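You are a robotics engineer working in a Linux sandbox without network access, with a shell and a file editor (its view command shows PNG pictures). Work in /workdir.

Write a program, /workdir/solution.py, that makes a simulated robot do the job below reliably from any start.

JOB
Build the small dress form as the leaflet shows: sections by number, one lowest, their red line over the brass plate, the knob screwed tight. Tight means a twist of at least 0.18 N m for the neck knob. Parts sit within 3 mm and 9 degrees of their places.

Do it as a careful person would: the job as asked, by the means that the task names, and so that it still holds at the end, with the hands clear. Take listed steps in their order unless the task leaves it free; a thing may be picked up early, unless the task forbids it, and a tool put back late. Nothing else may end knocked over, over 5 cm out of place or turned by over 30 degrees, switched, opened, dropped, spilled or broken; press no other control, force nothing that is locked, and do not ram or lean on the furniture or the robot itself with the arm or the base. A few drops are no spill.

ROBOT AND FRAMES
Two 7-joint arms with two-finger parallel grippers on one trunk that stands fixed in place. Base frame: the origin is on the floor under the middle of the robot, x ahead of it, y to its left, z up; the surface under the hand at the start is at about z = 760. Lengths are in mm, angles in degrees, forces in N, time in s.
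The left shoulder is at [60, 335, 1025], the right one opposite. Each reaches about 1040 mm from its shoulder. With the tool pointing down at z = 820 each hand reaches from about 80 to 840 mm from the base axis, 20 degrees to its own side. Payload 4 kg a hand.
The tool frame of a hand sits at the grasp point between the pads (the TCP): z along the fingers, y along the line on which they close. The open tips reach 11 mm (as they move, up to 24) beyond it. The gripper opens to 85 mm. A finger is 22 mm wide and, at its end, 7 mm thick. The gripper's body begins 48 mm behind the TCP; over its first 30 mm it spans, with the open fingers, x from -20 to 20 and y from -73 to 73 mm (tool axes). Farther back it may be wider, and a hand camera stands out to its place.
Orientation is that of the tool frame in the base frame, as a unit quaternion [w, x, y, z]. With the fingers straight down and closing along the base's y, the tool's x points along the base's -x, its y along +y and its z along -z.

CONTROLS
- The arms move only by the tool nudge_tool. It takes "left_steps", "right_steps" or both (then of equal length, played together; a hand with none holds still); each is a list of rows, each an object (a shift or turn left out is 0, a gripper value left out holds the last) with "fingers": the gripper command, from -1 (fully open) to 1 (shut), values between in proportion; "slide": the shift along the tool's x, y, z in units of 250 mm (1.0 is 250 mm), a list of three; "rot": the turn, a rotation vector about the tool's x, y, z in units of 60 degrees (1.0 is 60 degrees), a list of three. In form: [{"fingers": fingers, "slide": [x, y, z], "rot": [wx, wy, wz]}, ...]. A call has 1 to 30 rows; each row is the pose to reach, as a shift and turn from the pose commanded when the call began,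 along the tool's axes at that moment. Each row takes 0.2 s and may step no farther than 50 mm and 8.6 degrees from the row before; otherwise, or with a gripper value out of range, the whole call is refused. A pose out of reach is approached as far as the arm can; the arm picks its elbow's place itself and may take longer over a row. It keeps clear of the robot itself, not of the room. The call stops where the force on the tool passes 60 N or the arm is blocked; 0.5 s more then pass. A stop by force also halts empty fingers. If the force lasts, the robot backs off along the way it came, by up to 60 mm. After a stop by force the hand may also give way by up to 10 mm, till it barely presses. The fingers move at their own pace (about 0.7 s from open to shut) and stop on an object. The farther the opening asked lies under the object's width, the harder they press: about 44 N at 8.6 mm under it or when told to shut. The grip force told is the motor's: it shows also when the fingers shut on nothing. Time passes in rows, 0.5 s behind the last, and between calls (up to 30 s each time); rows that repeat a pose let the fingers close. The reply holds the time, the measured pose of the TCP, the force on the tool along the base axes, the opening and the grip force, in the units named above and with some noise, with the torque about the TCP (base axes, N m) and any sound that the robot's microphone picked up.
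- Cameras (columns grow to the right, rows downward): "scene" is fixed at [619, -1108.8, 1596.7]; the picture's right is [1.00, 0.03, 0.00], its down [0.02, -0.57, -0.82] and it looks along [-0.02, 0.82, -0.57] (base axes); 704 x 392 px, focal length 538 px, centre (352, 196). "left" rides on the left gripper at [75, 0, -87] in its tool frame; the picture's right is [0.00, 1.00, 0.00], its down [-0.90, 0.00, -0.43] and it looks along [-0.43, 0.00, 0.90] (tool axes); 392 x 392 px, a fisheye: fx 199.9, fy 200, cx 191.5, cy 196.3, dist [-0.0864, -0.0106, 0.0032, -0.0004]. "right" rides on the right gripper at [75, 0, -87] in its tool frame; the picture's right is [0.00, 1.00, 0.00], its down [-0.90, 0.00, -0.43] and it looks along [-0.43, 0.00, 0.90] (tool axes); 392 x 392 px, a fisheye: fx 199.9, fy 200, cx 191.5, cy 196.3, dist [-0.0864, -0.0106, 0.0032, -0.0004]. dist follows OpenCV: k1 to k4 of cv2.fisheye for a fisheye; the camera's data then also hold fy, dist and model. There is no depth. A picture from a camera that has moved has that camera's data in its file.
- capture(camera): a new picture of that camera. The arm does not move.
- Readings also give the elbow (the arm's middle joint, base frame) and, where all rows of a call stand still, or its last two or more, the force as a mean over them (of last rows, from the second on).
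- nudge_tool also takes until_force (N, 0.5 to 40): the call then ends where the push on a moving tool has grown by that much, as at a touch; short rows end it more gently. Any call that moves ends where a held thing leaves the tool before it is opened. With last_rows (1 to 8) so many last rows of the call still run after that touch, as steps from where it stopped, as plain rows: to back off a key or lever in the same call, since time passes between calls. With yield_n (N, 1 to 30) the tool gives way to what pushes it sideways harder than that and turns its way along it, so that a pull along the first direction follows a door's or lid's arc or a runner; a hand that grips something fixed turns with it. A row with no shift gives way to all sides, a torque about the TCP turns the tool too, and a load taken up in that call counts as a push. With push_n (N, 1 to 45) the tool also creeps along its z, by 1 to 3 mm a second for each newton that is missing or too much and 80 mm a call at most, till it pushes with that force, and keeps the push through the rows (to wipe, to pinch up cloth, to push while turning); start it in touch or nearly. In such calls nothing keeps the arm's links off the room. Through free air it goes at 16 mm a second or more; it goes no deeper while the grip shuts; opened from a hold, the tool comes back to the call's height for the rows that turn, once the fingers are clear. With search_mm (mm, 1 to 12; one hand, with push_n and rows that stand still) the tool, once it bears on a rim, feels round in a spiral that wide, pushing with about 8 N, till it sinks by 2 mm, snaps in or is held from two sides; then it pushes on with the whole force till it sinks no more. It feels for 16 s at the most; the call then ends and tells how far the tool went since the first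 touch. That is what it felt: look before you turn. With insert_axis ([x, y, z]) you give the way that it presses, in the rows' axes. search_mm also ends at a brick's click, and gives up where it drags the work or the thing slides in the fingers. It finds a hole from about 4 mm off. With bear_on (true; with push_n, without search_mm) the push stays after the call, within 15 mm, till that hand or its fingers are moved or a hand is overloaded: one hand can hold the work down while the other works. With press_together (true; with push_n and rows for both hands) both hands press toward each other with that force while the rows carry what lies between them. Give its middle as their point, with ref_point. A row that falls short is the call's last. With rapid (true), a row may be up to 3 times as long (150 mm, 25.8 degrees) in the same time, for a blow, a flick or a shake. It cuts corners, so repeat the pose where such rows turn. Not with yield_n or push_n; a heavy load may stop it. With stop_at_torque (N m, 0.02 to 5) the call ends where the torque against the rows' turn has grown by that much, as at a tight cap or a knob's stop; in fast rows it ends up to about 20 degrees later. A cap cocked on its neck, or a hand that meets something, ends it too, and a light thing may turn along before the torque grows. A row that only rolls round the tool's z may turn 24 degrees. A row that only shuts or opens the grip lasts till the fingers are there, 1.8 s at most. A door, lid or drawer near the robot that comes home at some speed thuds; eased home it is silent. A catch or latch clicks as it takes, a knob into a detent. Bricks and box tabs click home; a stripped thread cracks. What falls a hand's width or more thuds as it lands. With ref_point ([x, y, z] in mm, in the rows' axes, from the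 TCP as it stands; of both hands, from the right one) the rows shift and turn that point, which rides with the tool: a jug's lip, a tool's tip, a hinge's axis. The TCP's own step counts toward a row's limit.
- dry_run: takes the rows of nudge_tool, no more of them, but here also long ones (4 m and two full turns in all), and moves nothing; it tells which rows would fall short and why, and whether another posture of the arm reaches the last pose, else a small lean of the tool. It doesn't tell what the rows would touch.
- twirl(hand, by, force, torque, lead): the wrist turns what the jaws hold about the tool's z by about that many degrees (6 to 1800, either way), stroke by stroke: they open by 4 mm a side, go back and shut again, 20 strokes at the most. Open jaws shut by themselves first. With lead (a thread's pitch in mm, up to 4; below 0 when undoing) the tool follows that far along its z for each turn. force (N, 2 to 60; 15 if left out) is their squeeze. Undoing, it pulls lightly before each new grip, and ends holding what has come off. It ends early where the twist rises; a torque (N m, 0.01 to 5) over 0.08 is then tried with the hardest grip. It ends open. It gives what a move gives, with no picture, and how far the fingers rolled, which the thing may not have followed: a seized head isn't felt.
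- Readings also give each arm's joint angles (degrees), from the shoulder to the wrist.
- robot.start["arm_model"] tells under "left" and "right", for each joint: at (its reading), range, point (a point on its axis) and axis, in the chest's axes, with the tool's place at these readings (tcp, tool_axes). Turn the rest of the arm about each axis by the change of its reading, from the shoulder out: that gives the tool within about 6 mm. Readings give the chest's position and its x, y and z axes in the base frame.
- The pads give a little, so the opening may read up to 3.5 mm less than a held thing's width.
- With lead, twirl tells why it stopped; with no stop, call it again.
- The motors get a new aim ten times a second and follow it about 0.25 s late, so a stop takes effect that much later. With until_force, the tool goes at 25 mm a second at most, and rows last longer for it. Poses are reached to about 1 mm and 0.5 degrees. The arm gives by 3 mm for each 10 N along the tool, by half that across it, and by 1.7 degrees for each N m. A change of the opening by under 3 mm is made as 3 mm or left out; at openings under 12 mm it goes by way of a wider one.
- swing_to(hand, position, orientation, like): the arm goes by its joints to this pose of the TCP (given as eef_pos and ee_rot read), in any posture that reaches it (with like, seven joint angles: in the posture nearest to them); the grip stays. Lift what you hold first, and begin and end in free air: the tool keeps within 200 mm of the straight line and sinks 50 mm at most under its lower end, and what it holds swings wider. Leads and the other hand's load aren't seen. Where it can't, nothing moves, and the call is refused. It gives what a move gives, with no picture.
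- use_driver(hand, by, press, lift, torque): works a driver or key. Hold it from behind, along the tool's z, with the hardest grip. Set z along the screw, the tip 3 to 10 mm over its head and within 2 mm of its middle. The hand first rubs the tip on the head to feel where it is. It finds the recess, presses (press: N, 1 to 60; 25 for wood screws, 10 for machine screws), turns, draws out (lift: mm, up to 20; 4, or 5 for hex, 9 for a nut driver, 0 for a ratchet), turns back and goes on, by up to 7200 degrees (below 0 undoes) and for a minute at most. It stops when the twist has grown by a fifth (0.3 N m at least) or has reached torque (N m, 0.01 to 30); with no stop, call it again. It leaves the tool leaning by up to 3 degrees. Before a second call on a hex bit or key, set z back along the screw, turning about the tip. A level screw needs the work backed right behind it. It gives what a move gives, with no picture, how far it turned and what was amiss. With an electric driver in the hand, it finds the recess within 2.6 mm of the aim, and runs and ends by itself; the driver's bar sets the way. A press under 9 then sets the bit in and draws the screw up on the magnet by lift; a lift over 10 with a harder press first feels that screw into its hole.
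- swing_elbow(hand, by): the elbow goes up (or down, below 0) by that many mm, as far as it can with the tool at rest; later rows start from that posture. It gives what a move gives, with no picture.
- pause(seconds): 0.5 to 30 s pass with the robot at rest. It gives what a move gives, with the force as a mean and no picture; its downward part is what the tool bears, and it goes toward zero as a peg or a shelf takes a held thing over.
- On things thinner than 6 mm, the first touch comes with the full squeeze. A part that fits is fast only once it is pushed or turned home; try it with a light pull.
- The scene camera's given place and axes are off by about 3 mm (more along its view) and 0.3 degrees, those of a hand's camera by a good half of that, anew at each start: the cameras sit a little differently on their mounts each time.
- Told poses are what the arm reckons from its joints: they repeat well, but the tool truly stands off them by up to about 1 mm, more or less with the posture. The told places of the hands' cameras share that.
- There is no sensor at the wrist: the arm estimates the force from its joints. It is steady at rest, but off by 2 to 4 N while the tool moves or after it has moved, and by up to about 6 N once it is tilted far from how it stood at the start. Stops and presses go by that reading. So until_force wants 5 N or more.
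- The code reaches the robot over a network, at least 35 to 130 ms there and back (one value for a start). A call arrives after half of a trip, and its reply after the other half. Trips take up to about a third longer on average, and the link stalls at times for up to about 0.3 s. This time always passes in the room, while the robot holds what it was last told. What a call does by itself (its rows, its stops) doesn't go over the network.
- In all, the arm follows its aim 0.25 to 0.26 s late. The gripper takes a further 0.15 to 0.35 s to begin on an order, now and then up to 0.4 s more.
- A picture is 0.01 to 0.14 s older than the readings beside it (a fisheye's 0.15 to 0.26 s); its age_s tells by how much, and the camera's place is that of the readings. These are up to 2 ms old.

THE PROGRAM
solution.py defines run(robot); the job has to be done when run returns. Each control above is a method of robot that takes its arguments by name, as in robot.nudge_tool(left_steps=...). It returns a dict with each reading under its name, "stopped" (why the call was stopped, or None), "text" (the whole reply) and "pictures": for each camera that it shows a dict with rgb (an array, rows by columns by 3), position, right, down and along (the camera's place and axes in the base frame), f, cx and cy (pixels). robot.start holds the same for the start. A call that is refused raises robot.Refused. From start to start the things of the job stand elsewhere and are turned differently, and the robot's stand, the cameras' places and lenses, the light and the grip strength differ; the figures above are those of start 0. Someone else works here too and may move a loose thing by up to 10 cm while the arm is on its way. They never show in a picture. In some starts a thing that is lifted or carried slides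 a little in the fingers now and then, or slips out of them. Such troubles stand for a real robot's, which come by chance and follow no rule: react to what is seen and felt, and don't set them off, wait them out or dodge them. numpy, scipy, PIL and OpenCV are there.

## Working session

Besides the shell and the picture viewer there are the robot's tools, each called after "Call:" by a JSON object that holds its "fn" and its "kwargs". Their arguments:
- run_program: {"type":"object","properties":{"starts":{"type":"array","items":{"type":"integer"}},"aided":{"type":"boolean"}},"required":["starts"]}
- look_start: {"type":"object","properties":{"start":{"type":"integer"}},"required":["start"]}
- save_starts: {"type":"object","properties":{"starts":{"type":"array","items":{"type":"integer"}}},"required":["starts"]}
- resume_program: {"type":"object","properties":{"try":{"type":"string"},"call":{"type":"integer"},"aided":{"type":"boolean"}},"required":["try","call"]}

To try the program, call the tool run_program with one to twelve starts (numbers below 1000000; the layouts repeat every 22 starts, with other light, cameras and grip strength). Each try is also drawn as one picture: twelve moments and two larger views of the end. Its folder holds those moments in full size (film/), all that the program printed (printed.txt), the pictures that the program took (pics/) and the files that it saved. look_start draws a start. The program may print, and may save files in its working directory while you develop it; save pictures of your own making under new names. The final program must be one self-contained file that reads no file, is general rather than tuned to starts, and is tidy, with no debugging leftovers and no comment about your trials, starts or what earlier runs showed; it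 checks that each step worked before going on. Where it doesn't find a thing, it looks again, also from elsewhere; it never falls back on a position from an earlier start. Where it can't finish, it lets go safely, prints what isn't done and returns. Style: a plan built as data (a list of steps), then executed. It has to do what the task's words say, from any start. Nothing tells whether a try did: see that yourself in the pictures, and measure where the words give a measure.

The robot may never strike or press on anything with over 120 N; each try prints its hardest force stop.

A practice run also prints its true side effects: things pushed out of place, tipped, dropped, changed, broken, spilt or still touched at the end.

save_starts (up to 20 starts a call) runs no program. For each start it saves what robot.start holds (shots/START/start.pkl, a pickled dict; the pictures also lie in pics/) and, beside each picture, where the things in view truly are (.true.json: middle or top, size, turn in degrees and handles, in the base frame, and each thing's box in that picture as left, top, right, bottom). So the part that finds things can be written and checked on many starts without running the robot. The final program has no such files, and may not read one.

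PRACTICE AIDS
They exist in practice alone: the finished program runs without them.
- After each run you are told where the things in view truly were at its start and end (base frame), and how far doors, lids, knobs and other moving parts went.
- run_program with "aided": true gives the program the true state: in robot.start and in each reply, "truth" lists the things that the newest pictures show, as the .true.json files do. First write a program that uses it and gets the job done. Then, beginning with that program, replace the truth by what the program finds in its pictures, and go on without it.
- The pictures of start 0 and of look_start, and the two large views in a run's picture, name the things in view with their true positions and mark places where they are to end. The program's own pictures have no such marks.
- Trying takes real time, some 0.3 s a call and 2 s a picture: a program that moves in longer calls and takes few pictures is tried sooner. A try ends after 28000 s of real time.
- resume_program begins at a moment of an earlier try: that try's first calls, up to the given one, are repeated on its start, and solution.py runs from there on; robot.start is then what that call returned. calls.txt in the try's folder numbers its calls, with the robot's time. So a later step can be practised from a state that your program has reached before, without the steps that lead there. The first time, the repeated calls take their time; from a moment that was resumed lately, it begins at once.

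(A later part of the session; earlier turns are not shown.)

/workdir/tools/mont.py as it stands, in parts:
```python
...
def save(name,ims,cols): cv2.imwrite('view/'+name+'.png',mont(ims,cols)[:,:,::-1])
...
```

```bash
cd /workdir && cat src/b_arm.py src/d_hand.py
```

```text
# ---------------------------------------------------------------- arm kinematics

class Arm:
    """Kinematics of one arm, from the model that the robot gives."""

    LINK_RADIUS = 50
    LEVERS = np.radians([750, 800, 500, 620, 300, 320, 120])    # hand travel for one degree of each joint

    def __init__(self, model, chest):
        self.points, self.axes = np.array(model["point"]) + chest, np.array(model["axis"])
        self.axes /= np.linalg.norm(self.axes, axis=1, keepdims=True)
        self.at, self.limits = np.array(model["at"]), np.array(model["range"])
        self.tool = frame(Rotation.from_matrix(np.transpose(model["tool_axes"])).as_matrix(), model["tcp"] + chest)
        self.shoulder = np.append(self.points[0, :2], self.points[1, 2])
        chain = np.vstack([self.points[[1, 3, 5]], self.tool[:3, 3]])
        self.lengths = np.linalg.norm(np.diff(chain, axis=0), axis=1)
        self.signs, rotation = np.ones(7), np.eye(3)
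        for i, axis in enumerate((Z, Y, Z, Y, Z, Y, Z)):
            self.signs[i] = np.sign(rotation @ axis @ self.axes[i])
            rotation = rotation @ turn(axis, self.signs[i] * self.at[i])
        self.flange = rotation.T @ self.tool[:3, :3]

    def forward(self, joints):
        """Tool poses, joint points and joint axes for rows of joint angles."""
        moved = np.broadcast_to(np.eye(4), (len(joints), 4, 4))
        points, axes = [], []
        for point, axis, angle in zip(self.points, self.axes, (joints - self.at).T):
            points.append(moved[:, :3, :3] @ point + moved[:, :3, 3])
            axes.append(moved[:, :3, :3] @ axis)
            spin = turn(axis, angle)
            moved = moved @ frame(spin, point - spin @ point)
        return moved @ self.tool, np.stack(points, 1), np.stack(axes, 1)

    def link_points(self, joints):
        """Tool poses, and points along the middle of the links."""
        tool, points, _ = self.forward(joints)
        shoulder, elbow, wrist = points[:, 1], points[:, 3], points[:, 5]
        upper = [shoulder + share * (elbow - shoulder) for share in (0.5, 0.67, 0.83)]
        lower = [elbow + share * (wrist - elbow) for share in np.linspace(0, 1, 7)]
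        return tool, np.stack(upper + lower + [wrist + 50 * tool[:, :3, 2]], 1)

    def approach(self, joints, pose):
        """One least-motion step toward a pose, as the robot takes it.  Also tells the miss before it."""
        tool, points, axes = self.forward(joints)
        jacobian = np.concatenate([np.cross(axes, tool[:, None, :3, 3] - points) / 1000, axes], 2)
        spin = (pose[:3, :3] @ tool[:, :3, :3].swapaxes(1, 2))
        spin = (spin - spin.swapaxes(1, 2))[:, (2, 0, 1), (1, 2, 0)] / 2
        miss = np.concatenate([(pose[:3, 3] - tool[:, :3, 3]) / 1000, spin], 1)
        weights = np.linalg.solve(jacobian.swapaxes(1, 2) @ jacobian + 1e-5 * np.eye(6), miss[..., None])
        return joints + np.degrees(jacobian @ weights)[..., 0], 1000 * np.linalg.norm(miss, axis=1)

    def follow(self, joints, poses):
        """Joint angles (pose by posture by joint) along the poses, and which postures get through."""
        track, through = [], np.ones(len(joints), bool)
        for pose in poses:
            for _ in range(3):
                joints, miss = self.approach(joints, pose)
            through &= (miss < 2) & (self.room(joints).min(1) > 7)
            track.append(joints)
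        return np.array(track), through

    def room(self, joints):
        return np.minimum(joints - self.limits[:, 0], self.limits[:, 1] - joints)

    def reaches(self, poses):
        """Whether the wrist can be where each of the poses needs it."""
        wrists = poses[:, :3, 3] - self.lengths[2] * poses[:, :3, 2]
        distance = np.linalg.norm(wrists - self.shoulder, axis=1)
        return 260 < distance.min() and distance.max() < self.lengths[:2].sum() - 7

    def postures(self, pose):
        """Joint angles that come close to a pose, with the elbow up at several swivels."""
        upper, fore, hand = self.lengths
        wrist = pose[:3, 3] - hand * pose[:3, 2] - self.shoulder
        distance = np.linalg.norm(wrist)
        along = wrist / distance
        up = Z - along[2] * along
        up /= np.linalg.norm(up)
        out = np.cross(up, along) * np.sign(self.shoulder[1])
        foot = (upper ** 2 - fore ** 2 + distance ** 2) / (2 * distance)
        swivel = np.radians(np.arange(-36, 73, 12))[:, None]
        elbow = foot * along + np.sqrt(upper ** 2 - foot ** 2) * (np.cos(swivel) * up + np.sin(swivel) * out)

        def aim(vectors, sign):
            first = np.degrees(np.arctan2(sign * vectors[:, 1], sign * vectors[:, 0]))
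            second = sign * np.degrees(np.arccos(np.clip(vectors[:, 2], -1, 1)))
            return first, second, turn(Z, first) @ turn(Y, second)

        found = []
        for shoulder_sign, wrist_sign in product((1, -1), repeat=2):
            q1, q2, arm = aim(elbow / upper, shoulder_sign)
            q3, q4, bend = aim(np.einsum("nji,nj->ni", arm, (wrist - elbow) / fore), 1)
            rest = (arm @ bend).swapaxes(1, 2) @ pose[:3, :3] @ self.flange.T
            q5, q6, _ = aim(rest[:, :, 2], wrist_sign)
            q7 = np.degrees(np.arctan2(wrist_sign * rest[:, 2, 1], -wrist_sign * rest[:, 2, 0]))
            found.append(np.stack([q1, q2, q3, q4, q5, q6, q7], 1) * self.signs)
        found = np.concatenate(found)
        return found[(self.room(found).min(1) > 5) & (np.abs(found[:, [0, 2]]).max(1) < 115)]

    def strain(self, joints):
        """Cost of a posture, in seconds of travel that are worth spending to avoid it."""
        near_limit = np.clip(1 - self.room(joints) / (40, 30, 40, 15, 40, 30, 30), 0, None)
        return 6 * (near_limit ** 2).sum(-1) + ((joints[..., [0, 2, 4]] / (60, 50, 110)) ** 2).sum(-1)


def swing_time(start, end):
    return np.abs(start - end).max(-1) / 19


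# ---------------------------------------------------------------- one hand of the robot

class Hand:
    """Moves one arm and keeps its latest readings."""

    def __init__(self, robot, side, planner, readings):
        self.robot, self.side, self.planner, self.readings = robot, side, planner, readings
        self.arm = planner.arms[side]
        self.aim = self.pose        # the pose last commanded
        self.load = np.zeros((0, 3))
        self.parked = False

    @property
    def pose(self):
        w, x, y, z = self.readings[self.side + "_ee_rot"]
        return frame(Rotation.from_quat((x, y, z, w)).as_matrix(), self.readings[self.side + "_eef_pos"])

    @property
    def joints(self):
        return np.array(self.readings[self.side + "_joint angles"], float)

    @property
    def gap(self):
        return self.readings[self.side + "_finger_gap"]

    @property
    def force(self):
        return np.array(self.readings[self.side + "_wrist_force"], float)

    @property
    def torque(self):
        return np.array(self.readings[self.side + "_ft_torque"], float)

    def call(self, control, **arguments):
        reply = getattr(self.robot, control)(**arguments)
        self.readings.update(reply)
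        return reply

    def picture(self):
        return self.call("capture", camera=self.side)["pictures"][self.side]

    def through(self, poses, opening=None, **options):
        """Goes through poses, one row each.  Returns why it was stopped, or None."""
        stopped = None
        while len(poses) and not stopped:
            batch, poses = poses[:30], poses[30:]
            steps = np.linalg.inv(self.aim) @ batch
            turns = Rotation.from_matrix(steps[:, :3, :3]).as_rotvec(degrees=True)
            rows = [{"slide": (step[:3, 3] / 250).tolist(), "rot": (spin / 60).tolist()}
                    for step, spin in zip(steps, turns)]
            if opening is not None:
                rows[0]["fingers"] = float(np.clip(1 - opening / 42.6, -1, 1))
            stopped = self.call("nudge_tool", **{self.side + "_steps": rows}, **options)["stopped"]
            arrived = np.linalg.norm(self.pose[:3, 3] - batch[-1, :3, 3]) < 8
            self.aim = batch[-1] if arrived and not stopped and "push_n" not in options else self.pose
        return stopped

    def go(self, pose, step=30, **options):
        """Goes straight to a pose."""
        return self.through(between(self.aim, pose, step, 7), **options)

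    def go_freely(self, pose, step=30):
        """Goes straight to a pose where nothing should be in the way."""
        stopped = self.go(pose, step)
        if stopped or np.linalg.norm(self.pose[:3, 3] - pose[:3, 3]) > 4:
            raise Trouble(f"the {self.side} hand did not arrive: {stopped}")

    def feel(self, pose, force=7, step=5):
        """Goes slowly toward a pose till it touches something.  Tells whether it did."""
        return bool(self.go(pose, step, until_force=force))

    def grip(self, opening):
        self.through(np.array([self.aim] * 2), opening)

    def swing(self, joints, pose=None):
        """Goes by the joints to a posture, in pieces whose arcs the robot accepts."""
        track = np.linspace(self.joints, joints, 9)
        arc = self.arm.forward(track)[0]
        pose = arc[-1] if pose is None else pose
        bulge = np.linalg.norm(arc[:, :3, 3] - np.linspace(arc[0, :3, 3], arc[-1, :3, 3], 9), axis=1).max()
        sag = min(arc[0, 2, 3], arc[-1, 2, 3]) - arc[:, 2, 3].min()
        if bulge < 130 and sag < 30:
            x, y, z, w = Rotation.from_matrix(pose[:3, :3]).as_quat().tolist()
            try:
                stopped = self.call("swing_to", hand=self.side, position=pose[:3, 3].tolist(),
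                                    orientation=[w, x, y, z], like=joints.tolist())["stopped"]
            except self.robot.Refused as refusal:
                print('REFUSED', self.joints, joints, pose[:3, 3], refusal)
                if np.abs(track[-1] - track[0]).max() < 20:
                    return self.go_freely(pose)
            else:
                self.aim = self.pose if stopped else pose
                if stopped:
                    raise Trouble(f"the {self.side} arm was stopped: {stopped}")
                return
        self.swing(track[4])
        self.swing(joints, pose)

    def travel(self, visit, pose=None):
        """Goes round everything to the first pose of a visit, or to a pose close to that."""
        self.parked = False
        points = np.concatenate([hand_points(int(self.gap)), self.load])
        for i in np.argsort(swing_time(self.joints, visit.entry) + visit.cost)[:4]:
            way = self.planner.way(self.side, self.joints, visit.entry[i], points)
            if way:
                for joints in way[:-1]:
                    self.swing(joints)
                return self.swing(way[-1], visit.poses[0] if pose is None else pose)
        raise Trouble(f"no free way for the {self.side} arm")

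    def park(self):
        if not self.parked:
            sign = np.sign(self.arm.shoulder[1])
            pose = frame(leaning(20 * sign, 0), np.multiply(PARK, (1, sign, 1)))
            self.travel(self.planner.visit(self.side, [pose], 85))
            self.parked = True
```

```bash
cd /workdir && cat src/c_plan.py
```

```text
# ---------------------------------------------------------------- planning

Grasp = namedtuple("Grasp", "pose held opening tilt final")     # held: the part's pose in the tool frame
Visit = namedtuple("Visit", "poses entry exit cost")            # straight moves, and the postures that allow them
Move = namedtuple("Move", "kind side grasp pick target place cost")

HOVER = 70              # height of the hand over a grasp, before and after it
THREADING_TILT = 55     # leaves a part's hole free of the gripper and its camera
SPARE_OPENING = 18
RAKE_OPENING = 36
PARK = (320, 520, 1120)


def low_hand(point, heading, tilt, gap):
    """Tool pose with upright pads whose middle is over a point and whose lowest corner is as high as it."""
    sin, cos = np.sin(np.radians(tilt)), np.cos(np.radians(tilt))
    return frame(leaning(heading, tilt),
                 point - 12 * sin * direction(heading) + (tip_reach(gap) * cos + 11 * abs(sin)) * Z)


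def grasps(name, place):
    """Ways to take a thing from the table.  Those called final also serve to mount it."""
    x, y, yaw = place
    width, pose = SHAPES[name].width, lying_pose(name, place)
    if name == "pole":
        ways = [(*way, way[0] == -10) for way in product((-10, -45, 30, 65), (0, 180), (0, -20, 20, 35, 50))]
    elif name == "knob":
        ways = [(0, *way, way[1] < 40) for way in product(range(0, 360, 20), (0, 15, 25, 45))]
    else:
        ways = [(0, *way, way[1] == THREADING_TILT)
                for way in product((0, 180) if name in SECTIONS else range(0, 360, 30), (THREADING_TILT, 0, 25))]
    for along, offset, tilt, final in ways:
        point = np.array([x, y, TABLE + 2.5]) + along * direction(yaw)
        tool = low_hand(point, yaw + offset, tilt, width)
        yield Grasp(tool, np.linalg.inv(tool) @ pose, min(width + SPARE_OPENING, 85), tilt, final)


class Planner:
    """Finds grasps, postures and ways among the things on the table."""

    def __init__(self, start):
        chest = np.array(start["chest position"], float)
        self.arms = {side: Arm(start["arm_model"][side], chest) for side in SIDES}
        self.places = {}        # name: (x, y, yaw) of what lies on the table
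        self.built = []         # what is on the foot
        self.known_table = []   # points where something has stood
        self.random = np.random.default_rng(0)

    def solids(self, side=None, without=()):
        """What has to be kept clear of; for an arm, that includes the other arm's parking space."""
        solids = [solid(0, 0, 0, 140, 140, 2000)]
        if side:
            other = -np.sign(self.arms[side].shoulder[1])
            solids += [solid(60, other * 330, 0, 130, 130, 2000), solid(190, other * 470, other * 30, 520, 200, 2000)]
        for name, place in self.places.items():
            if name not in without:
                solids += solids_of(name, place)
        if self.built and "form" not in without:
            x, y, yaw = self.places["foot"]
            solids.append(solid(x, y, 0, 14, 14, STUD_TIP))
            for name in self.built[1:]:
                length, width, height = SHAPES[name]
                solids.append(solid(x, y, yaw, length, width, seat_height(name) + height))
        return solids

    def visit(self, side, poses, opening, without=(), joints=None):
        """The postures in which the hand can go straight through these poses, or None."""
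        arm, way = self.arms[side], traced(poses, 30, 10)
        if not arm.reaches(way):
            return None
        hand = placed(way, hand_points(opening))
        if hand[..., 2].min() < TABLE + 0.5 or clearance(hand, self.solids(side, without)).min() < 4:
            return None
        joints = arm.postures(way[0]) if joints is None else joints[None]
        if not len(joints):
            return None
        track, good = arm.follow(joints, way)
        links = arm.link_points(track.reshape(-1, 7))[1].reshape(*track.shape[:2], -1, 3)
        free = np.minimum(clearance(links, self.solids(side)), links[..., 2] - TABLE)
        good &= free.min((0, 2)) > arm.LINK_RADIUS + 25
        if not good.any():
            return None
        return Visit(poses, track[0, good], track[-1, good], arm.strain(track[:, good]).max(0))

    def way(self, side, start, end, points):
        """Joint angles to swing through so that the links and the points (tool frame) stay clear, or None."""
        arm, solids = self.arms[side], self.solids(side)

        def free(joints):
            tool, links = arm.link_points(joints)
            hand = placed(tool, points)
            return np.minimum(np.minimum(clearance(hand, solids), hand[..., 2] - TABLE - 20).min(1),
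                              np.minimum(clearance(links, solids), links[..., 2] - TABLE).min(1) - arm.LINK_RADIUS)

        def passable(a, b):
            joints = np.linspace(a, b, int(np.abs(a - b) @ arm.LEVERS / 35) + 2)
            from_ends = np.abs(joints[:, None] - ends) @ arm.LEVERS
            needed = np.minimum(35, (at_ends - 3 + 0.1 * from_ends).min(1))
            return (free(joints) >= needed).all()

        def tightened(chain):
            for _, i in product(range(3), range(1, len(chain) - 1)):
                for share in (0.6, 0.25):
                    node = chain[i] + share * ((chain[i - 1] + chain[i + 1]) / 2 - chain[i])
                    if passable(chain[i - 1], node) and passable(node, chain[i + 1]):
                        chain[i] = node
                        break
            return list(chain[1:])

        ends = np.array([start, end])
        at_ends = np.minimum(free(ends), 35)
        if passable(start, end):
            return [end]
        raised = [arm.follow(joints[None], between(pose, shifted(pose, 320 * Z), 40, 10))[0][1::2, 0]
                  for joints, pose in zip(ends, arm.forward(ends)[0])]
        for spread in (12, 25, 50):
            nodes = start + self.random.random((150, 1)) * (end - start) + self.random.normal(0, spread, (150, 7))
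            nodes = np.concatenate(raised + [nodes])
            nodes = nodes[(free(nodes) > 40) & (arm.room(nodes).min(1) > 10)]
            nodes = np.concatenate([ends, nodes[:55]])
            cost = swing_time(nodes[:, None], nodes) + 1 + 0.1 * np.add.outer(*[arm.strain(nodes)] * 2)
            checked = set()
            for _ in range(120):
                toward_end = dijkstra(cost, indices=1, return_predecessors=True)[1]
                if toward_end[0] < 0:
                    break
                chain = [0]
                while chain[-1] != 1:
                    chain.append(toward_end[chain[-1]])
                for a, b in zip(chain, chain[1:]):
                    if (a, b) not in checked and not passable(nodes[a], nodes[b]):
                        cost[a, b] = cost[b, a] = 0
                        break
                    checked.add((a, b))
                else:
                    return tightened(nodes[chain])
        return None

    def table_visit(self, side, name, tool, opening):
        above = shifted(tool, HOVER * Z)
        return self.visit(side, [above, tool, above], opening, without=[name])

    def picks(self, name, place, final=False):
        """Each arm, grasp and visit with which the part can be picked up from this place."""
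        for side, grasp in product(SIDES, grasps(name, place)):
            pick = (grasp.final or not final) and self.table_visit(side, name, grasp.pose, grasp.opening)
            if pick:
                yield side, grasp, pick

    def mountings(self, side, name, grasp):
        """The part's poses on the form that this grasp can bring it to, each with the hand's visit."""
        x, y, yaw = self.places["foot"]
        release = np.linalg.inv(grasp.held)
        if name == "knob":
            yaws = [heading_of((x, y) - self.arms[side].shoulder[:2]) - heading_of(release[:3, 0])]
        else:
            yaws = [yaw] if name in SECTIONS else yaw + np.arange(4) * 90
        for yaw in yaws:
            target = frame(turn(Z, yaw), (x, y, POLE_MIDDLE if name == "pole" else seat_height(name)))
            tool = target @ release
            above = shifted(tool, (STUD_TIP + 35 - target[2, 3]) * Z)
            if name == "pole":
                if not -0.65 < tool[2, 2] < 0.1:
                    continue
                poses = [shifted(tool, HOVER * Z), tool, shifted(tool, -HOVER * tool[:3, 2])]
            elif name == "knob":
                poses = [above, tool] + [swivelled(tool, angle, target[:3, 3]) for angle in (25, 50, 0, -25, -50)]
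            else:
                poses = [above, tool, above]
            visit = self.visit(side, poses, grasp.opening, without=["form", name])
            if visit:
                yield target, visit

    @staticmethod
    def joined(kind, side, grasp, pick, target, place, joints):
        """The move, with that posture for picking which suits the placing best."""
        cost = (swing_time(joints[side], pick.entry) + pick.cost)[:, None] + place.cost \
            + swing_time(pick.exit[:, None], place.entry)
        best = [cost.min(1).argmin()]
        pick = Visit(pick.poses, pick.entry[best], pick.exit[best], pick.cost[best])
        return Move(kind, side, grasp, pick, target, place, cost.min())

    def mounting_moves(self, name, place, joints):
        for side, grasp, pick in self.picks(name, place, final=True):
            for target, visit in self.mountings(side, name, grasp):
                yield self.joined("mount", side, grasp, pick, target, visit, joints)

    def free_spots(self, name):
        """Places on the table, between the things, with room for this part; the handiest first."""
        table, solids = Delaunay(self.known_table), self.solids(without=[name])
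        grid = np.stack(np.meshgrid(np.arange(300, 800, 35.0), np.arange(-450, 450, 35.0)), -1).reshape(-1, 2)
        grid = grid[table.find_simplex(grid) >= 0]
        spots = []
        for yaw in range(0, 360, 30):
            outlines = np.array([placed(lying_pose(name, (*xy, yaw)), part_points(name)) for xy in grid])
            for xy, outline, free in zip(grid, outlines, clearance(outlines, solids).min(1)):
                if free < 22 or name == "pole" and (table.find_simplex(outline[:, :2]) < 0).any():
                    continue
                offsets = [xy - arm.shoulder[:2] for arm in self.arms.values()]
                awkward = min(abs(np.linalg.norm(offset) - 620) / 60 + abs(wrapped(yaw - heading_of(offset), 180)) / 30
                              for offset in offsets)
                far = np.linalg.norm(xy - self.places[name][:2]) / 250
                spots.append((awkward + far - min(free, 70) / 25, *xy, yaw))
        return [np.array(spot[1:]) for spot in sorted(spots)]

    def staging_moves(self, name, joints):
        """Moves that lay the part down where it can be taken for mounting."""
        picks = list(self.picks(name, self.places[name]))
        off_middle = [np.linalg.norm((grasp.pose[:2, 3] - self.places[name][:2])) for _, grasp, _ in picks]
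        picks = [picks[i] for i in np.argsort(off_middle)[:8]]
        moves, useful = [], 0
        for spot in self.free_spots(name)[:300] if picks else ():
            target = lying_pose(name, spot)
            later = min((move.cost for move in self.mounting_moves(name, spot, joints)), default=None)
            count = len(moves)
            for side, grasp, pick in picks if later else ():
                visit = self.table_visit(side, name, target @ np.linalg.inv(grasp.held), grasp.opening)
                if visit:
                    move = self.joined("stage", side, grasp, pick, target, visit, joints)
                    moves.append(move._replace(cost=move.cost + later + np.linalg.norm(grasp.held[:2, 3]) / 8))
            useful += len(moves) > count
            if useful == 6:
                break
        return moves

    def raking_moves(self, joints):
        """Moves that draw one end of a pole, which lies across beyond reach, toward the robot."""
        x, y, yaw = self.places["pole"]
        middle, solids = np.array([x, y, TABLE + 3]), self.solids(without=["pole"])
        for side, end, along, sweep in product(SIDES, (1, -1), (55, 35), (25, 32, 40, 50)):
            outward = heading_of(middle - self.arms[side].shoulder)
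            heading = outward + wrapped(yaw + 90 - outward, 180)
            pivot = middle + (COLLAR_AT if end > 0 else 112) * direction(yaw)
            angles = np.linspace(0, sweep, 5) * np.sign(wrapped(yaw + 90 * (1 - end) - heading))
            poles = np.array([swivelled(lying_pose("pole", (x, y, yaw)), angle, pivot) for angle in angles])
            free = clearance(placed(poles[1:], part_points("pole")), solids).min()
            if free < -3 or not any(self.picks("pole", (*poles[-1, :2, 3], yaw + angles[-1]))):
                continue
            touch = low_hand(middle + end * along * direction(yaw) + 19 * direction(heading), heading, 45, RAKE_OPENING)
            behind = shifted(touch, 9 * direction(heading))
            drawn = [swivelled(touch, angle, pivot) for angle in angles]
            loose = swivelled(behind, angles[-1], pivot)
            poses = [shifted(behind, HOVER * Z), behind, *drawn, loose, shifted(loose, HOVER * Z)]
            visit = self.visit(side, poses, RAKE_OPENING, without=["pole"])
            if visit:
                cost = (swing_time(joints[side], visit.entry) + visit.cost).min() - min(free, 20) - along / 10
                grasp = Grasp(behind, None, RAKE_OPENING, 45, False)
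                yield Move("rake", side, grasp, visit, poles[-1], None, cost - sweep / 10)

    def moves(self, name, joints, direct=True):
        """What can be done next with this part: mounting it, else bringing it to a better place."""
        moves = list(self.mounting_moves(name, self.places[name], joints)) if direct else []
        moves = moves or self.staging_moves(name, joints)
        if not moves and name == "pole":
            moves = list(self.raking_moves(joints))
        return moves
```

```bash
cd /workdir && cat tools/x_dev.py tools/x1.py tools/cam.py tools/mont.py tools/t1.py tools/t2.py
```

```text
import pickle
NAMES={'form foot':'foot','form pole':'pole','hem spacer':'spacer','form neck':'neck','neck knob':'knob','leaflet':'leaflet','pole block':'block',**{n+' section':n for n in SECTIONS}}
np.set_printoptions(precision=1,suppress=True,linewidth=200)
LOG=[]
_call=Hand.call
def call(self,control,**a):
    r=_call(self,control,**a); s=self.side
    if control=='capture':
        c=a['camera']; LOG.append(dict(tag=TAG[0],cam=c,pic=r['pictures'][c],truth=r.get('truth'),pose=self.pose,gap=self.gap))
    else:
        print(f"{r['clock']:.0f}",s[0],control[:5],self.pose[:3,3],'F',self.force,'Tz %.3f'%self.torque[2],'gap',self.gap,'J',self.joints.round().astype(int),(r['stopped'] or '')[:90],{k:v for k,v in a.items() if 'steps' not in k and k not in('hand','position','orientation','like')})
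    return r
Hand.call=call
TAG=['']
def truth(h,cam='scene'):
    r=h.call('capture',camera=cam); return {NAMES.get(t['name'],t['name']):t for t in r['truth']}
def brief(T,*names): print('   TRUTH',[(n,T[n]['centre'],T[n]['yaw'],T[n]['tilt']) for n in names if n in T])
def to_place(n,t): return np.array([*t['centre'][:2],t['yaw']-(90 if n=='pole' else 0)],float)
def dump(): pickle.dump(LOG,open('shots.pkl','wb'))
def run(robot):
    try: run1(robot)
    finally: dump()
def run1(robot):
    P=Planner(robot.start); R=dict(robot.start); H={s:Hand(robot,s,P,R) for s in SIDES}
    for t in robot.start['truth']:
        if t['name'] in NAMES: P.places[NAMES[t['name']]]=to_place(NAMES[t['name']],t)
    P.known_table=[p[:2] for p in P.places.values()]
    def ready(side):
        for s in SIDES:
            if s!=side: H[s].park()
        return H[side]
    for name in ('pole',)+STACK+('knob',):
        while True:
            m=min(P.moves(name,{s:H[s].joints for s in SIDES}),key=lambda m:m.cost)
            print('====',name,m.kind,m.side,m.grasp.tilt)
            h=ready(m.side); h.travel(m.pick); h.grip(m.grasp.opening); TAG[0]='hover '+name; h.picture()
            h.go_freely(shifted(m.grasp.pose,30*Z)); h.feel(m.grasp.pose); h.grip(0); TAG[0]='grip '+name; h.picture()
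            h.go_freely(m.pick.poses[-1],15); del P.places[name]; h.load=placed(m.grasp.held,part_points(name))
            h.travel(m.place); TAG[0]='carry '+name; h.picture()
            tool=m.place.poses[1]
            if m.kind=='stage':
                h.go_freely(shifted(tool,12*Z)); h.feel(shifted(tool,-2*Z)); h.grip(m.grasp.opening); h.load=h.load[:0]; h.go_freely(m.place.poses[-1])
                T=truth(h,m.side); brief(T,name); print(m.target[:3,3]); P.places[name]=to_place(name,T[name]); continue
            if name=='knob': return
            if name=='pole':
                h.go_freely(shifted(tool,32*Z)); r=h.feel(shifted(tool,-5*Z)); print('POLE left',h.pose[2,3]-tool[2,3])
            else:
                over=shifted(tool,(STUD_TIP+4-m.target[2,3])*Z); tests={'spacer':[(0,0),(2,0),(3.5,0),(0,-3.5)],'hem':[(0,0),(1.5,0),(3,0),(4.5,0),(-1.5,0),(-3,0),(-4.5,0),(0,1.5),(0,3),(0,-1.5),(0,-3),(0,-4.5),(2,2),(0,0,5),(0,0,-8),(0,0,12)]}.get(name,[])
                for e in tests:
                    o=shifted(over,m.target[:3,:3]@[e[0],e[1],0])
                    if len(e)>2: o=swivelled(o,e[2],m.target[:3,3])
                    h.go(o); print('   err',h.pose[:3,3]-o[:3,3]); h.feel(shifted(o,-30*Z)); print('OFFSET',name,e,'sank %.1f'%(over[2,3]-4-h.pose[2,3])); h.go(o,10)
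                h.go(over); h.feel(shifted(tool,-3*Z)); print('SEAT left',name,h.pose[2,3]-tool[2,3]); TAG[0]='seat '+name; h.picture()
            h.grip(m.grasp.opening); h.load=h.load[:0]; h.go_freely(m.place.poses[-1]); P.built.append(name); TAG[0]='after '+name
            brief(truth(h,m.side),name,'pole','foot')
            break
import numpy as np, cv2
def project(pic,P):
    d=np.asarray(P,float)-pic['position']
    x,y,z=d@np.asarray(pic['right']),d@np.asarray(pic['down']),d@np.asarray(pic['along'])
    if pic.get('model')=='fisheye':
        r=np.hypot(x,y)+1e-9; t=np.arctan2(r,z); k=pic['dist']
        s=t*(1+k[0]*t**2+k[1]*t**4+k[2]*t**6+k[3]*t**8)/r
    else: s=1/np.maximum(z,1e-6)
    return np.stack([pic['cx']+pic['f']*s*x,pic['cy']+pic.get('fy',pic['f'])*s*y],-1)
def plane(pic,c,ex,ey,half,res,interp=cv2.INTER_CUBIC):
    hx,hy=(half,half) if np.isscalar(half) else half
    u=np.arange(-hx,hx+1e-6,res); v=np.arange(-hy,hy+1e-6,res)
    P=np.asarray(c,float)+u[None,:,None]*np.asarray(ex)+v[:,None,None]*np.asarray(ey)
    uv=project(pic,P).astype(np.float32)
    return cv2.remap(pic['rgb'],uv[...,0],uv[...,1],interp)
def ortho(pic,c,yaw,half,res):
    a=np.radians(yaw)
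    return plane(pic,c,[np.cos(a),np.sin(a),0],[np.sin(a),-np.cos(a),0],half,res)
def grid(im,half,res,step=10,col=(0,255,255)):
    im=im.copy(); hx,hy=(half,half) if np.isscalar(half) else half
    for x in range(-int(hx//step)*step,int(hx)+1,step):
        for y in range(-int(hy//step)*step,int(hy)+1,step):
            cv2.circle(im,(int(round((x+hx)/res)),int(round((y+hy)/res))),2 if (x%50==0 and y%50==0) else 1,col if x or y else (255,0,0),-1)
    return im
import cv2,numpy as np,glob,sys,pickle
def mont(ims,cols):
    h=max(i.shape[0] for i in ims); w=max(i.shape[1] for i in ims)
    ims=[np.pad(i,((0,h-i.shape[0]),(0,w-i.shape[1]),(0,0))) for i in ims]
    while len(ims)%cols: ims.append(np.zeros_like(ims[0]))
    return np.vstack([np.hstack(ims[i:i+cols]) for i in range(0,len(ims),cols)])
def save(name,ims,cols): cv2.imwrite('view/'+name+'.png',mont(ims,cols)[:,:,::-1])
def up(im,k): return cv2.resize(im,None,fx=k,fy=k,interpolation=cv2.INTER_CUBIC)
import json,numpy as np,sys
sys.path.insert(0,'tools')
def things(s):
    T={}
    for c in('scene','left','right'):
        j=json.load(open(f'shots/{s}/pics/000_{c}.true.json'))
        for t in (j if isinstance(j,list) else j['things']): T[t['name']]=t
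    return T
if __name__=='__main__':
  for s in range(22):
    T=things(s)
    if s+22<40: T={**things(s+22),**T}
    p=T['form pole'];c=np.array(p['centre'][:2]);f=T['form foot']
    o=[]
    for y in(330,-330):
        d=c-[60,y]; o.append('r%4d rel%5d'%(np.hypot(*d),(p['yaw']-90-np.degrees(np.arctan2(d[1],d[0]))+180)%360-180))
    print(s,len(T),'pole',c,int((p['yaw']-90+180)%360-180),o,'foot',f['centre'][:2],f['yaw'],'knob',T.get('neck knob',{}).get('centre'))
  print(list(T))
import sys,pickle,time,json
sys.path.insert(0,'tools')
exec(''.join(open('src/'+f).read() for f in ['a_base.py','b_arm.py','c_plan.py']))
from t1 import things
NAMES={'form foot':'foot','form pole':'pole','hem spacer':'spacer','form neck':'neck','neck knob':'knob','leaflet':'leaflet','pole block':'block',**{n+' section':n for n in SECTIONS}}
def setup(s):
    st=pickle.load(open(f'shots/{s}/start.pkl','rb')); P=Planner(st); T=things(s)
    if s+22<40: T={**things(s+22),**T}
    for k,t in T.items():
        if k in NAMES: P.places[NAMES[k]]=np.array([*t['centre'][:2],t['yaw']-(90 if k=='form pole' else 0)],float)
    P.places.setdefault('leaflet',np.array([*(P.places['foot'][:2]+[175,250]),-63.]))
    P.known_table=[p[:2] for p in P.places.values()]
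    return st,P
if __name__=='__main__':
  for s in map(int,sys.argv[1:]):
    st,P=setup(s); J={k:np.array([0,20,0,80,0,80,0.]) for k in SIDES}; out=[]
    for n in ('pole',)+STACK+('knob',):
        t=time.time()
        m=min(P.moves(n,J),key=lambda m:m.cost,default=None)
        o=f'{n[:4]}:{m.kind[0].upper()}{m.side[0]}{m.grasp.tilt}' if m else f'{n}:NONE!!!'
        if m and m.kind=='rake': o+=str(np.round(m.target[:2,3]))+str(round(m.cost))
        out.append(o+(f'({time.time()-t:.0f}s)' if time.time()-t>2 else '')); del P.places[n]; P.built.append(n)
    print(s,' '.join(out),flush=True)
```

View /workdir/start0/pics/000_scene.png

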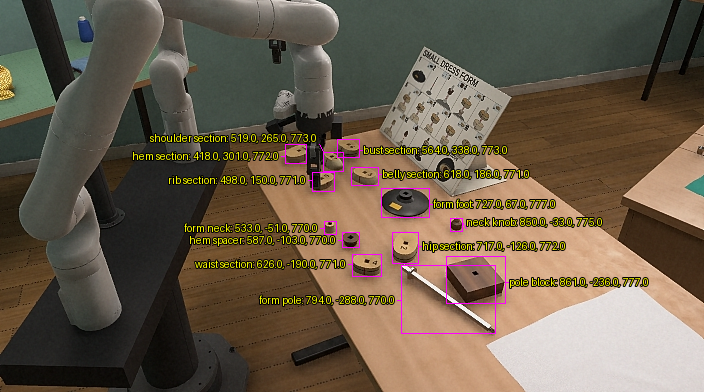

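```bash
cd /workdir && cat tools/x6.py; cat tools/x5.py; ls view | head -100; ls runs; nproc; free -g; cat shots/0/pics/000_scene.true.json | head -60
```

```text
def run(robot):
    try: run1(robot)
    finally: dump()
def run1(robot):
    st=pickle.load(open('/workdir/shots/12/start.pkl','rb'))
    P=Planner(st); R=dict(robot.start); H={s:Hand(robot,s,P,R) for s in SIDES}; H['left'].parked=True
    P.built+=['pole',*STACK[:-1]]
    P.places['leaflet']=np.array([773,260,-63.]); P.places['foot']=np.array([709,-31,-48.]); P.places['block']=np.array([790,-303,-63.])
    P.places['knob']=np.array([674,-212,-29.]); P.places['neck']=np.array([519,-76,20.]); h=H['right']
    for name in('neck','knob'):
      while True:
        m=min(P.mounting_moves(name,P.places[name],{s:H[s].joints for s in SIDES}),key=lambda m:m.cost+500*H[m.side].parked)
        print('====',name,m.kind,m.side,m.grasp.tilt)
        h.travel(m.pick); h.grip(m.grasp.opening)
        h.go_freely(shifted(m.grasp.pose,30*Z)); h.feel(m.grasp.pose); h.grip(0)
        try:
            h.go_freely(m.pick.poses[-1],15); del P.places[name]; h.load=placed(m.grasp.held,part_points(name))
            h.travel(m.place); TAG[0]='carry '+name; brief(truth(h,m.side),name); break
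        except Trouble as e:
            print('TROUBLE',e); h.load=h.load[:0]; h.grip(80); T=truth(h); brief(T,name); P.places[name]=to_place(name,T[name]); continue
      tool=m.place.poses[1]; c=m.target[:3,3]
      if name=='neck':
        h.go(shifted(tool,(STUD_TIP+4-m.target[2,3])*Z)); h.feel(shifted(tool,-3*Z)); print('SEAT left',name,h.pose[2,3]-tool[2,3])
        h.grip(m.grasp.opening); h.load=h.load[:0]; h.go_freely(m.place.poses[-1]); P.built.append(name)
    h.go(swivelled(shifted(tool,20*Z),50,c)); h.feel(swivelled(shifted(tool,-2*Z),50,c),step=2); print('KNOB above seat',h.pose[2,3]-tool[2,3]); brief(truth(h,m.side),name,'pole')
    z=h.pose[2,3]-tool[2,3]
    def M(): return h.torque@h.pose[:3,2]
    def show(k):
        T=truth(h,m.side); print('STROKE',k,[(n[:2],T[n]['yaw']) for n in('knob','pole','foot')+STACK if n in T],T['knob']['centre']); return T
    def rows(ps,fs):
        st=np.linalg.inv(h.aim)@np.array(ps); tu=Rotation.from_matrix(st[:,:3,:3]).as_rotvec(degrees=True)
        r=h.call('nudge_tool',right_steps=[{'slide':(s[:3,3]/250).tolist(),'rot':(t/60).tolist(),'fingers':f} for s,t,f in zip(st,tu,fs)]); h.aim=ps[-1]
    def at(a,z): return swivelled(shifted(tool,z*Z),a,c)
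    rows([at(50-100*i/12,z) for i in range(1,13)],[1]*12)
    for k in range(1,23):
        z=max(z-.35,0)
        ps=[h.aim]+[at(-50+100*i/12,z) for i in range(1,13)]+[at(50,z)]+[at(50-100*i/12,z) for i in range(1,13)]
        rows(ps,[1-37/42.6]*13+[1]*13); print('   M %.3f'%M())
        if k>19: show(k)
    print('GRIPFORCE',h.readings['right_gripper_force'])
    h.grip(37); h.go(at(10,0))
    for rep in range(6):
        for shut in (0,1):
            h.grip(37); h.go(at(10,0)); m0=M()
            if shut: h.grip(0)
            m1=M(); h.go(at(-10,0)); m2=M(); t2=h.torque[2]; h.call('pause',seconds=1.); m3=M(); h.grip(37); m4=M()
            print('TORQUES',shut,np.round(np.array([m0,m1,m2,m3,m4,t2,h.torque[2]])*1000))
    for thr in (.1,.2,.3,.45,.6):
        for shut in (0,1):
            h.grip(37); h.go(at(20,0))
            if shut: h.grip(0)
            st=h.through(np.array([at(20-2*i,0) for i in range(1,21)]),stop_at_torque=thr); print('TORQUESTOP',thr,shut,h.readings['text'][:200].replace(chr(10),' '))
    show(98); h.grip(37); h.go(at(0,0)); h.grip(0)
    r=h.call('twirl',hand='right',by=8,force=40,torque=0.25,lead=1.25); print('TORQUE TWIRL',r['text'])
    h.aim=h.pose; h.grip(45); h.go(at(0,60)); show(99)
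def run(robot):
    try: run1(robot)
    finally: dump()
def run1(robot):
    st=pickle.load(open('/workdir/shots/12/start.pkl','rb'))
    P=Planner(st); R=dict(robot.start); H={s:Hand(robot,s,P,R) for s in SIDES}; H['left'].parked=True
    P.built+=['pole',*STACK[:-1]]
    P.places['leaflet']=np.array([773,260,-63.]); P.places['foot']=np.array([709,-31,-48.]); P.places['block']=np.array([790,-303,-63.])
    P.places['knob']=np.array([674,-212,-29.]); P.places['neck']=np.array([519,-76,20.]); h=H['right']
    for name in('neck','knob'):
      while True:
        m=min(P.mounting_moves(name,P.places[name],{s:H[s].joints for s in SIDES}),key=lambda m:m.cost+500*H[m.side].parked)
        print('====',name,m.kind,m.side,m.grasp.tilt)
        h.travel(m.pick); h.grip(m.grasp.opening)
        h.go_freely(shifted(m.grasp.pose,30*Z)); h.feel(m.grasp.pose); h.grip(0)
        try:
            h.go_freely(m.pick.poses[-1],15); del P.places[name]; h.load=placed(m.grasp.held,part_points(name))
            h.travel(m.place); TAG[0]='carry '+name; brief(truth(h,m.side),name); break
        except Trouble as e:
            print('TROUBLE',e); h.load=h.load[:0]; h.grip(80); T=truth(h); brief(T,name); P.places[name]=to_place(name,T[name]); continue
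      tool=m.place.poses[1]; c=m.target[:3,3]
      if name=='neck':
        h.go(shifted(tool,(STUD_TIP+4-m.target[2,3])*Z)); h.feel(shifted(tool,-3*Z)); print('SEAT left',name,h.pose[2,3]-tool[2,3])
        h.grip(m.grasp.opening); h.load=h.load[:0]; h.go_freely(m.place.poses[-1]); P.built.append(name)
    h.go(swivelled(shifted(tool,20*Z),50,c)); h.feel(swivelled(shifted(tool,-2*Z),50,c),step=2); print('KNOB above seat',h.pose[2,3]-tool[2,3]); brief(truth(h,m.side),name,'pole')
    z=h.pose[2,3]-tool[2,3]
    def M(): return h.torque@h.pose[:3,2]
    def show(k):
        T=truth(h,m.side); print('STROKE',k,[(n[:2],T[n]['yaw']) for n in('knob','pole','foot')+STACK if n in T],T['knob']['centre']); return T
    def rows(ps,fs):
        st=np.linalg.inv(h.aim)@np.array(ps); tu=Rotation.from_matrix(st[:,:3,:3]).as_rotvec(degrees=True)
        r=h.call('nudge_tool',right_steps=[{'slide':(s[:3,3]/250).tolist(),'rot':(t/60).tolist(),'fingers':f} for s,t,f in zip(st,tu,fs)]); h.aim=ps[-1]
    def at(a,z): return swivelled(shifted(tool,z*Z),a,c)
    rows([at(50-100*i/12,z) for i in range(1,13)],[1]*12)
    for k in range(1,17):
        z-=.35
        ps=[h.aim]+[at(-50+100*i/12,z) for i in range(1,13)]+[at(50,z)]+[at(50-100*i/12,z) for i in range(1,13)]
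        rows(ps,[1-37/42.6]*13+[1]*13); print('   M %.3f'%M())
        if k%4==0: show(k)
    for k in range(17,24):
        z=max(z-.35,0); ps=[h.aim]+[at(-50+100*i/12,z) for i in range(1,13)]
        rows(ps,[1-37/42.6]*13); m0=M(); h.grip(0); ms=[m0,M()]
        for a in range(30,-51,-20):
            h.go(at(a,z)); ms.append(M())
        print('TORQUES',np.round(np.array(ms)*1000)); T=show(k)
        if abs(T['foot']['yaw']+48)>15: break
    h.grip(45); print('M',M()); h.go(at(0,60)); show(99); TAG[0]='end'
a.png
b.png
m0.png
m1.png
002_start1
004_start1
005_start1
006_start1
007_start2
008_start2
009_start2
010_start2
011_start2
012_start2
013_start2
014_start12
015_start12
016_start12
017_start12
018_start12
019_start12
2
               total        used        free      shared  buff/cache   available
Mem:               3           0           3           0           0           3
Swap:              0           0           0
{"time_s": 0.0, "things": [{"name": "form foot", "centre": [727.0, 67.0, 777.0], "size": [128.0, 128.0, 34.0], "yaw": -40.0, "tilt": 0, "foot_top_z": [760.0, 794.0], "box": [381, 188, 429, 217]}, {"name": "form pole", "centre": [794.0, -288.0, 770.0], "size": [30.0, 30.0, 246.0], "yaw": 45.0, "tilt": 93, "foot_top_z": [749.0, 791.0], "box": [401, 265, 495, 333]}, {"name": "hem spacer", "centre": [587.0, -103.0, 770.0], "size": [40.0, 40.0, 20.0], "yaw": -42.0, "tilt": 0, "foot_top_z": [760.0, 780.0], "box": [342, 232, 359, 247]}, {"name": "hem section", "centre": [418.0, 301.0, 772.0], "size": [88.0, 57.0, 24.0], "yaw": 43.0, "tilt": 0, "foot_top_z": [760.0, 784.0], "box": [285, 144, 306, 163]}, {"name": "hip section", "centre": [717.0, -126.0, 772.0], "size": [88.0, 58.0, 24.0], "yaw": -105.0, "tilt": 0, "foot_top_z": [760.0, 784.0], "box": [392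, 232, 418, 263]}, {"name": "belly section", "centre": [618.0, 186.0, 771.0], "size": [83.0, 54.0, 22.0], "yaw": -33.0, "tilt": 0, "foot_top_z": [760.0, 782.0], "box": [351, 167, 378, 185]}, {"name": "waist section", "centre": [626.0, -190.0, 771.0], "size": [67.0, 46.0, 22.0], "yaw": -15.0, "tilt": 0, "foot_top_z": [760.0, 782.0], "box": [352, 254, 381, 276]}, {"name": "rib section", "centre": [498.0, 150.0, 771.0], "size": [73.0, 51.0, 22.0], "yaw": 43.0, "tilt": 0, "foot_top_z": [760.0, 782.0], "box": [312, 172, 334, 191]}, {"name": "bust section", "centre": [564.0, 338.0, 773.0], "size": [83.0, 56.0, 26.0], "yaw": -52.0, "tilt": 0, "foot_top_z": [760.0, 786.0], "box": [337, 139, 359, 157]}, {"name": "shoulder section", "centre": [519.0, 265.0, 773.0], "size": [89.0, 49.0, 26.0], "yaw": -51.0, "tilt": 0, "foot_top_z": [760.0, 786.0], "box": [323, 152, 343, 171]}, {"name": "form neck", "centre": [533.0, -51.0, 770.0], "size": [29.0, 29.0, 20.0], "yaw": -103.0, "tilt": 0, "foot_top_z": [760.0, 780.0], "box": [324, 221, 336, 234]}, {"name": "neck knob", "centre": [850.0, -33.0, 775.0], "size": [28.0, 28.0, 30.0], "yaw": -110.0, "tilt": 0, "foot_top_z": [760.0, 790.0], "box": [450, 218, 462, 231]}, {"name": "pole block", "centre": [861.0, -236.0, 777.0], "size": [90.0, 90.0, 34.0], "yaw": -68.0, "tilt": 0, "foot_top_z": [760.0, 794.0], "box": [446, 256, 505, 303]}]}
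```

```bash
cd /workdir && python3 -c "
import sys,pickle; sys.path.insert(0,'tools')
from mont import *
ims=[]
for s in (0,3,9,10):
    st=pickle.load(open(f'shots/{s}/start.pkl','rb'))
    ims+= [st['pictures'][c]['rgb'] for c in ('left','right')]
save('a',ims,4)
L=pickle.load(open('runs/014_start12/shots.pkl','rb'))
print([(i,l['tag'],l['cam']) for i,l in enumerate(L)])
save('b',[l['pic']['rgb'] for l in L[:16]],4)
print({k:(v if k!='rgb' else v.shape) for k,v in L[0]['pic'].items()})
"
```

```text
[(0, 'hover pole', 'right'), (1, 'grip pole', 'right'), (2, 'carry pole', 'right'), (3, 'after pole', 'right'), (4, 'hover spacer', 'right'), (5, 'grip spacer', 'right'), (6, 'carry spacer', 'right'), (7, 'seat spacer', 'right'), (8, 'after spacer', 'right'), (9, 'hover hem', 'right'), (10, 'grip hem', 'right'), (11, 'carry hem', 'right'), (12, 'carry hem', 'right'), (13, 'hover hem', 'right'), (14, 'grip hem', 'right'), (15, 'carry hem', 'right'), (16, 'seat hem', 'right'), (17, 'after hem', 'right'), (18, 'hover hip', 'right'), (19, 'grip hip', 'right')]
{'position': array([ 613.4, -129.6,  966.4]), 'right': array([0.5882, 0.8087, 0.0033]), 'down': array([ 0.8051, -0.5859,  0.0915]), 'along': array([ 0.076 , -0.0511, -0.9958]), 'f': 199.9, 'cx': 191.5, 'cy': 196.3, 'fy': 200.0, 'dist': array([-0.0864, -0.0106,  0.0032, -0.0004]), 'model': 'fisheye', 'age_s': 0.178, 'rgb': (392, 392, 3)}
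```

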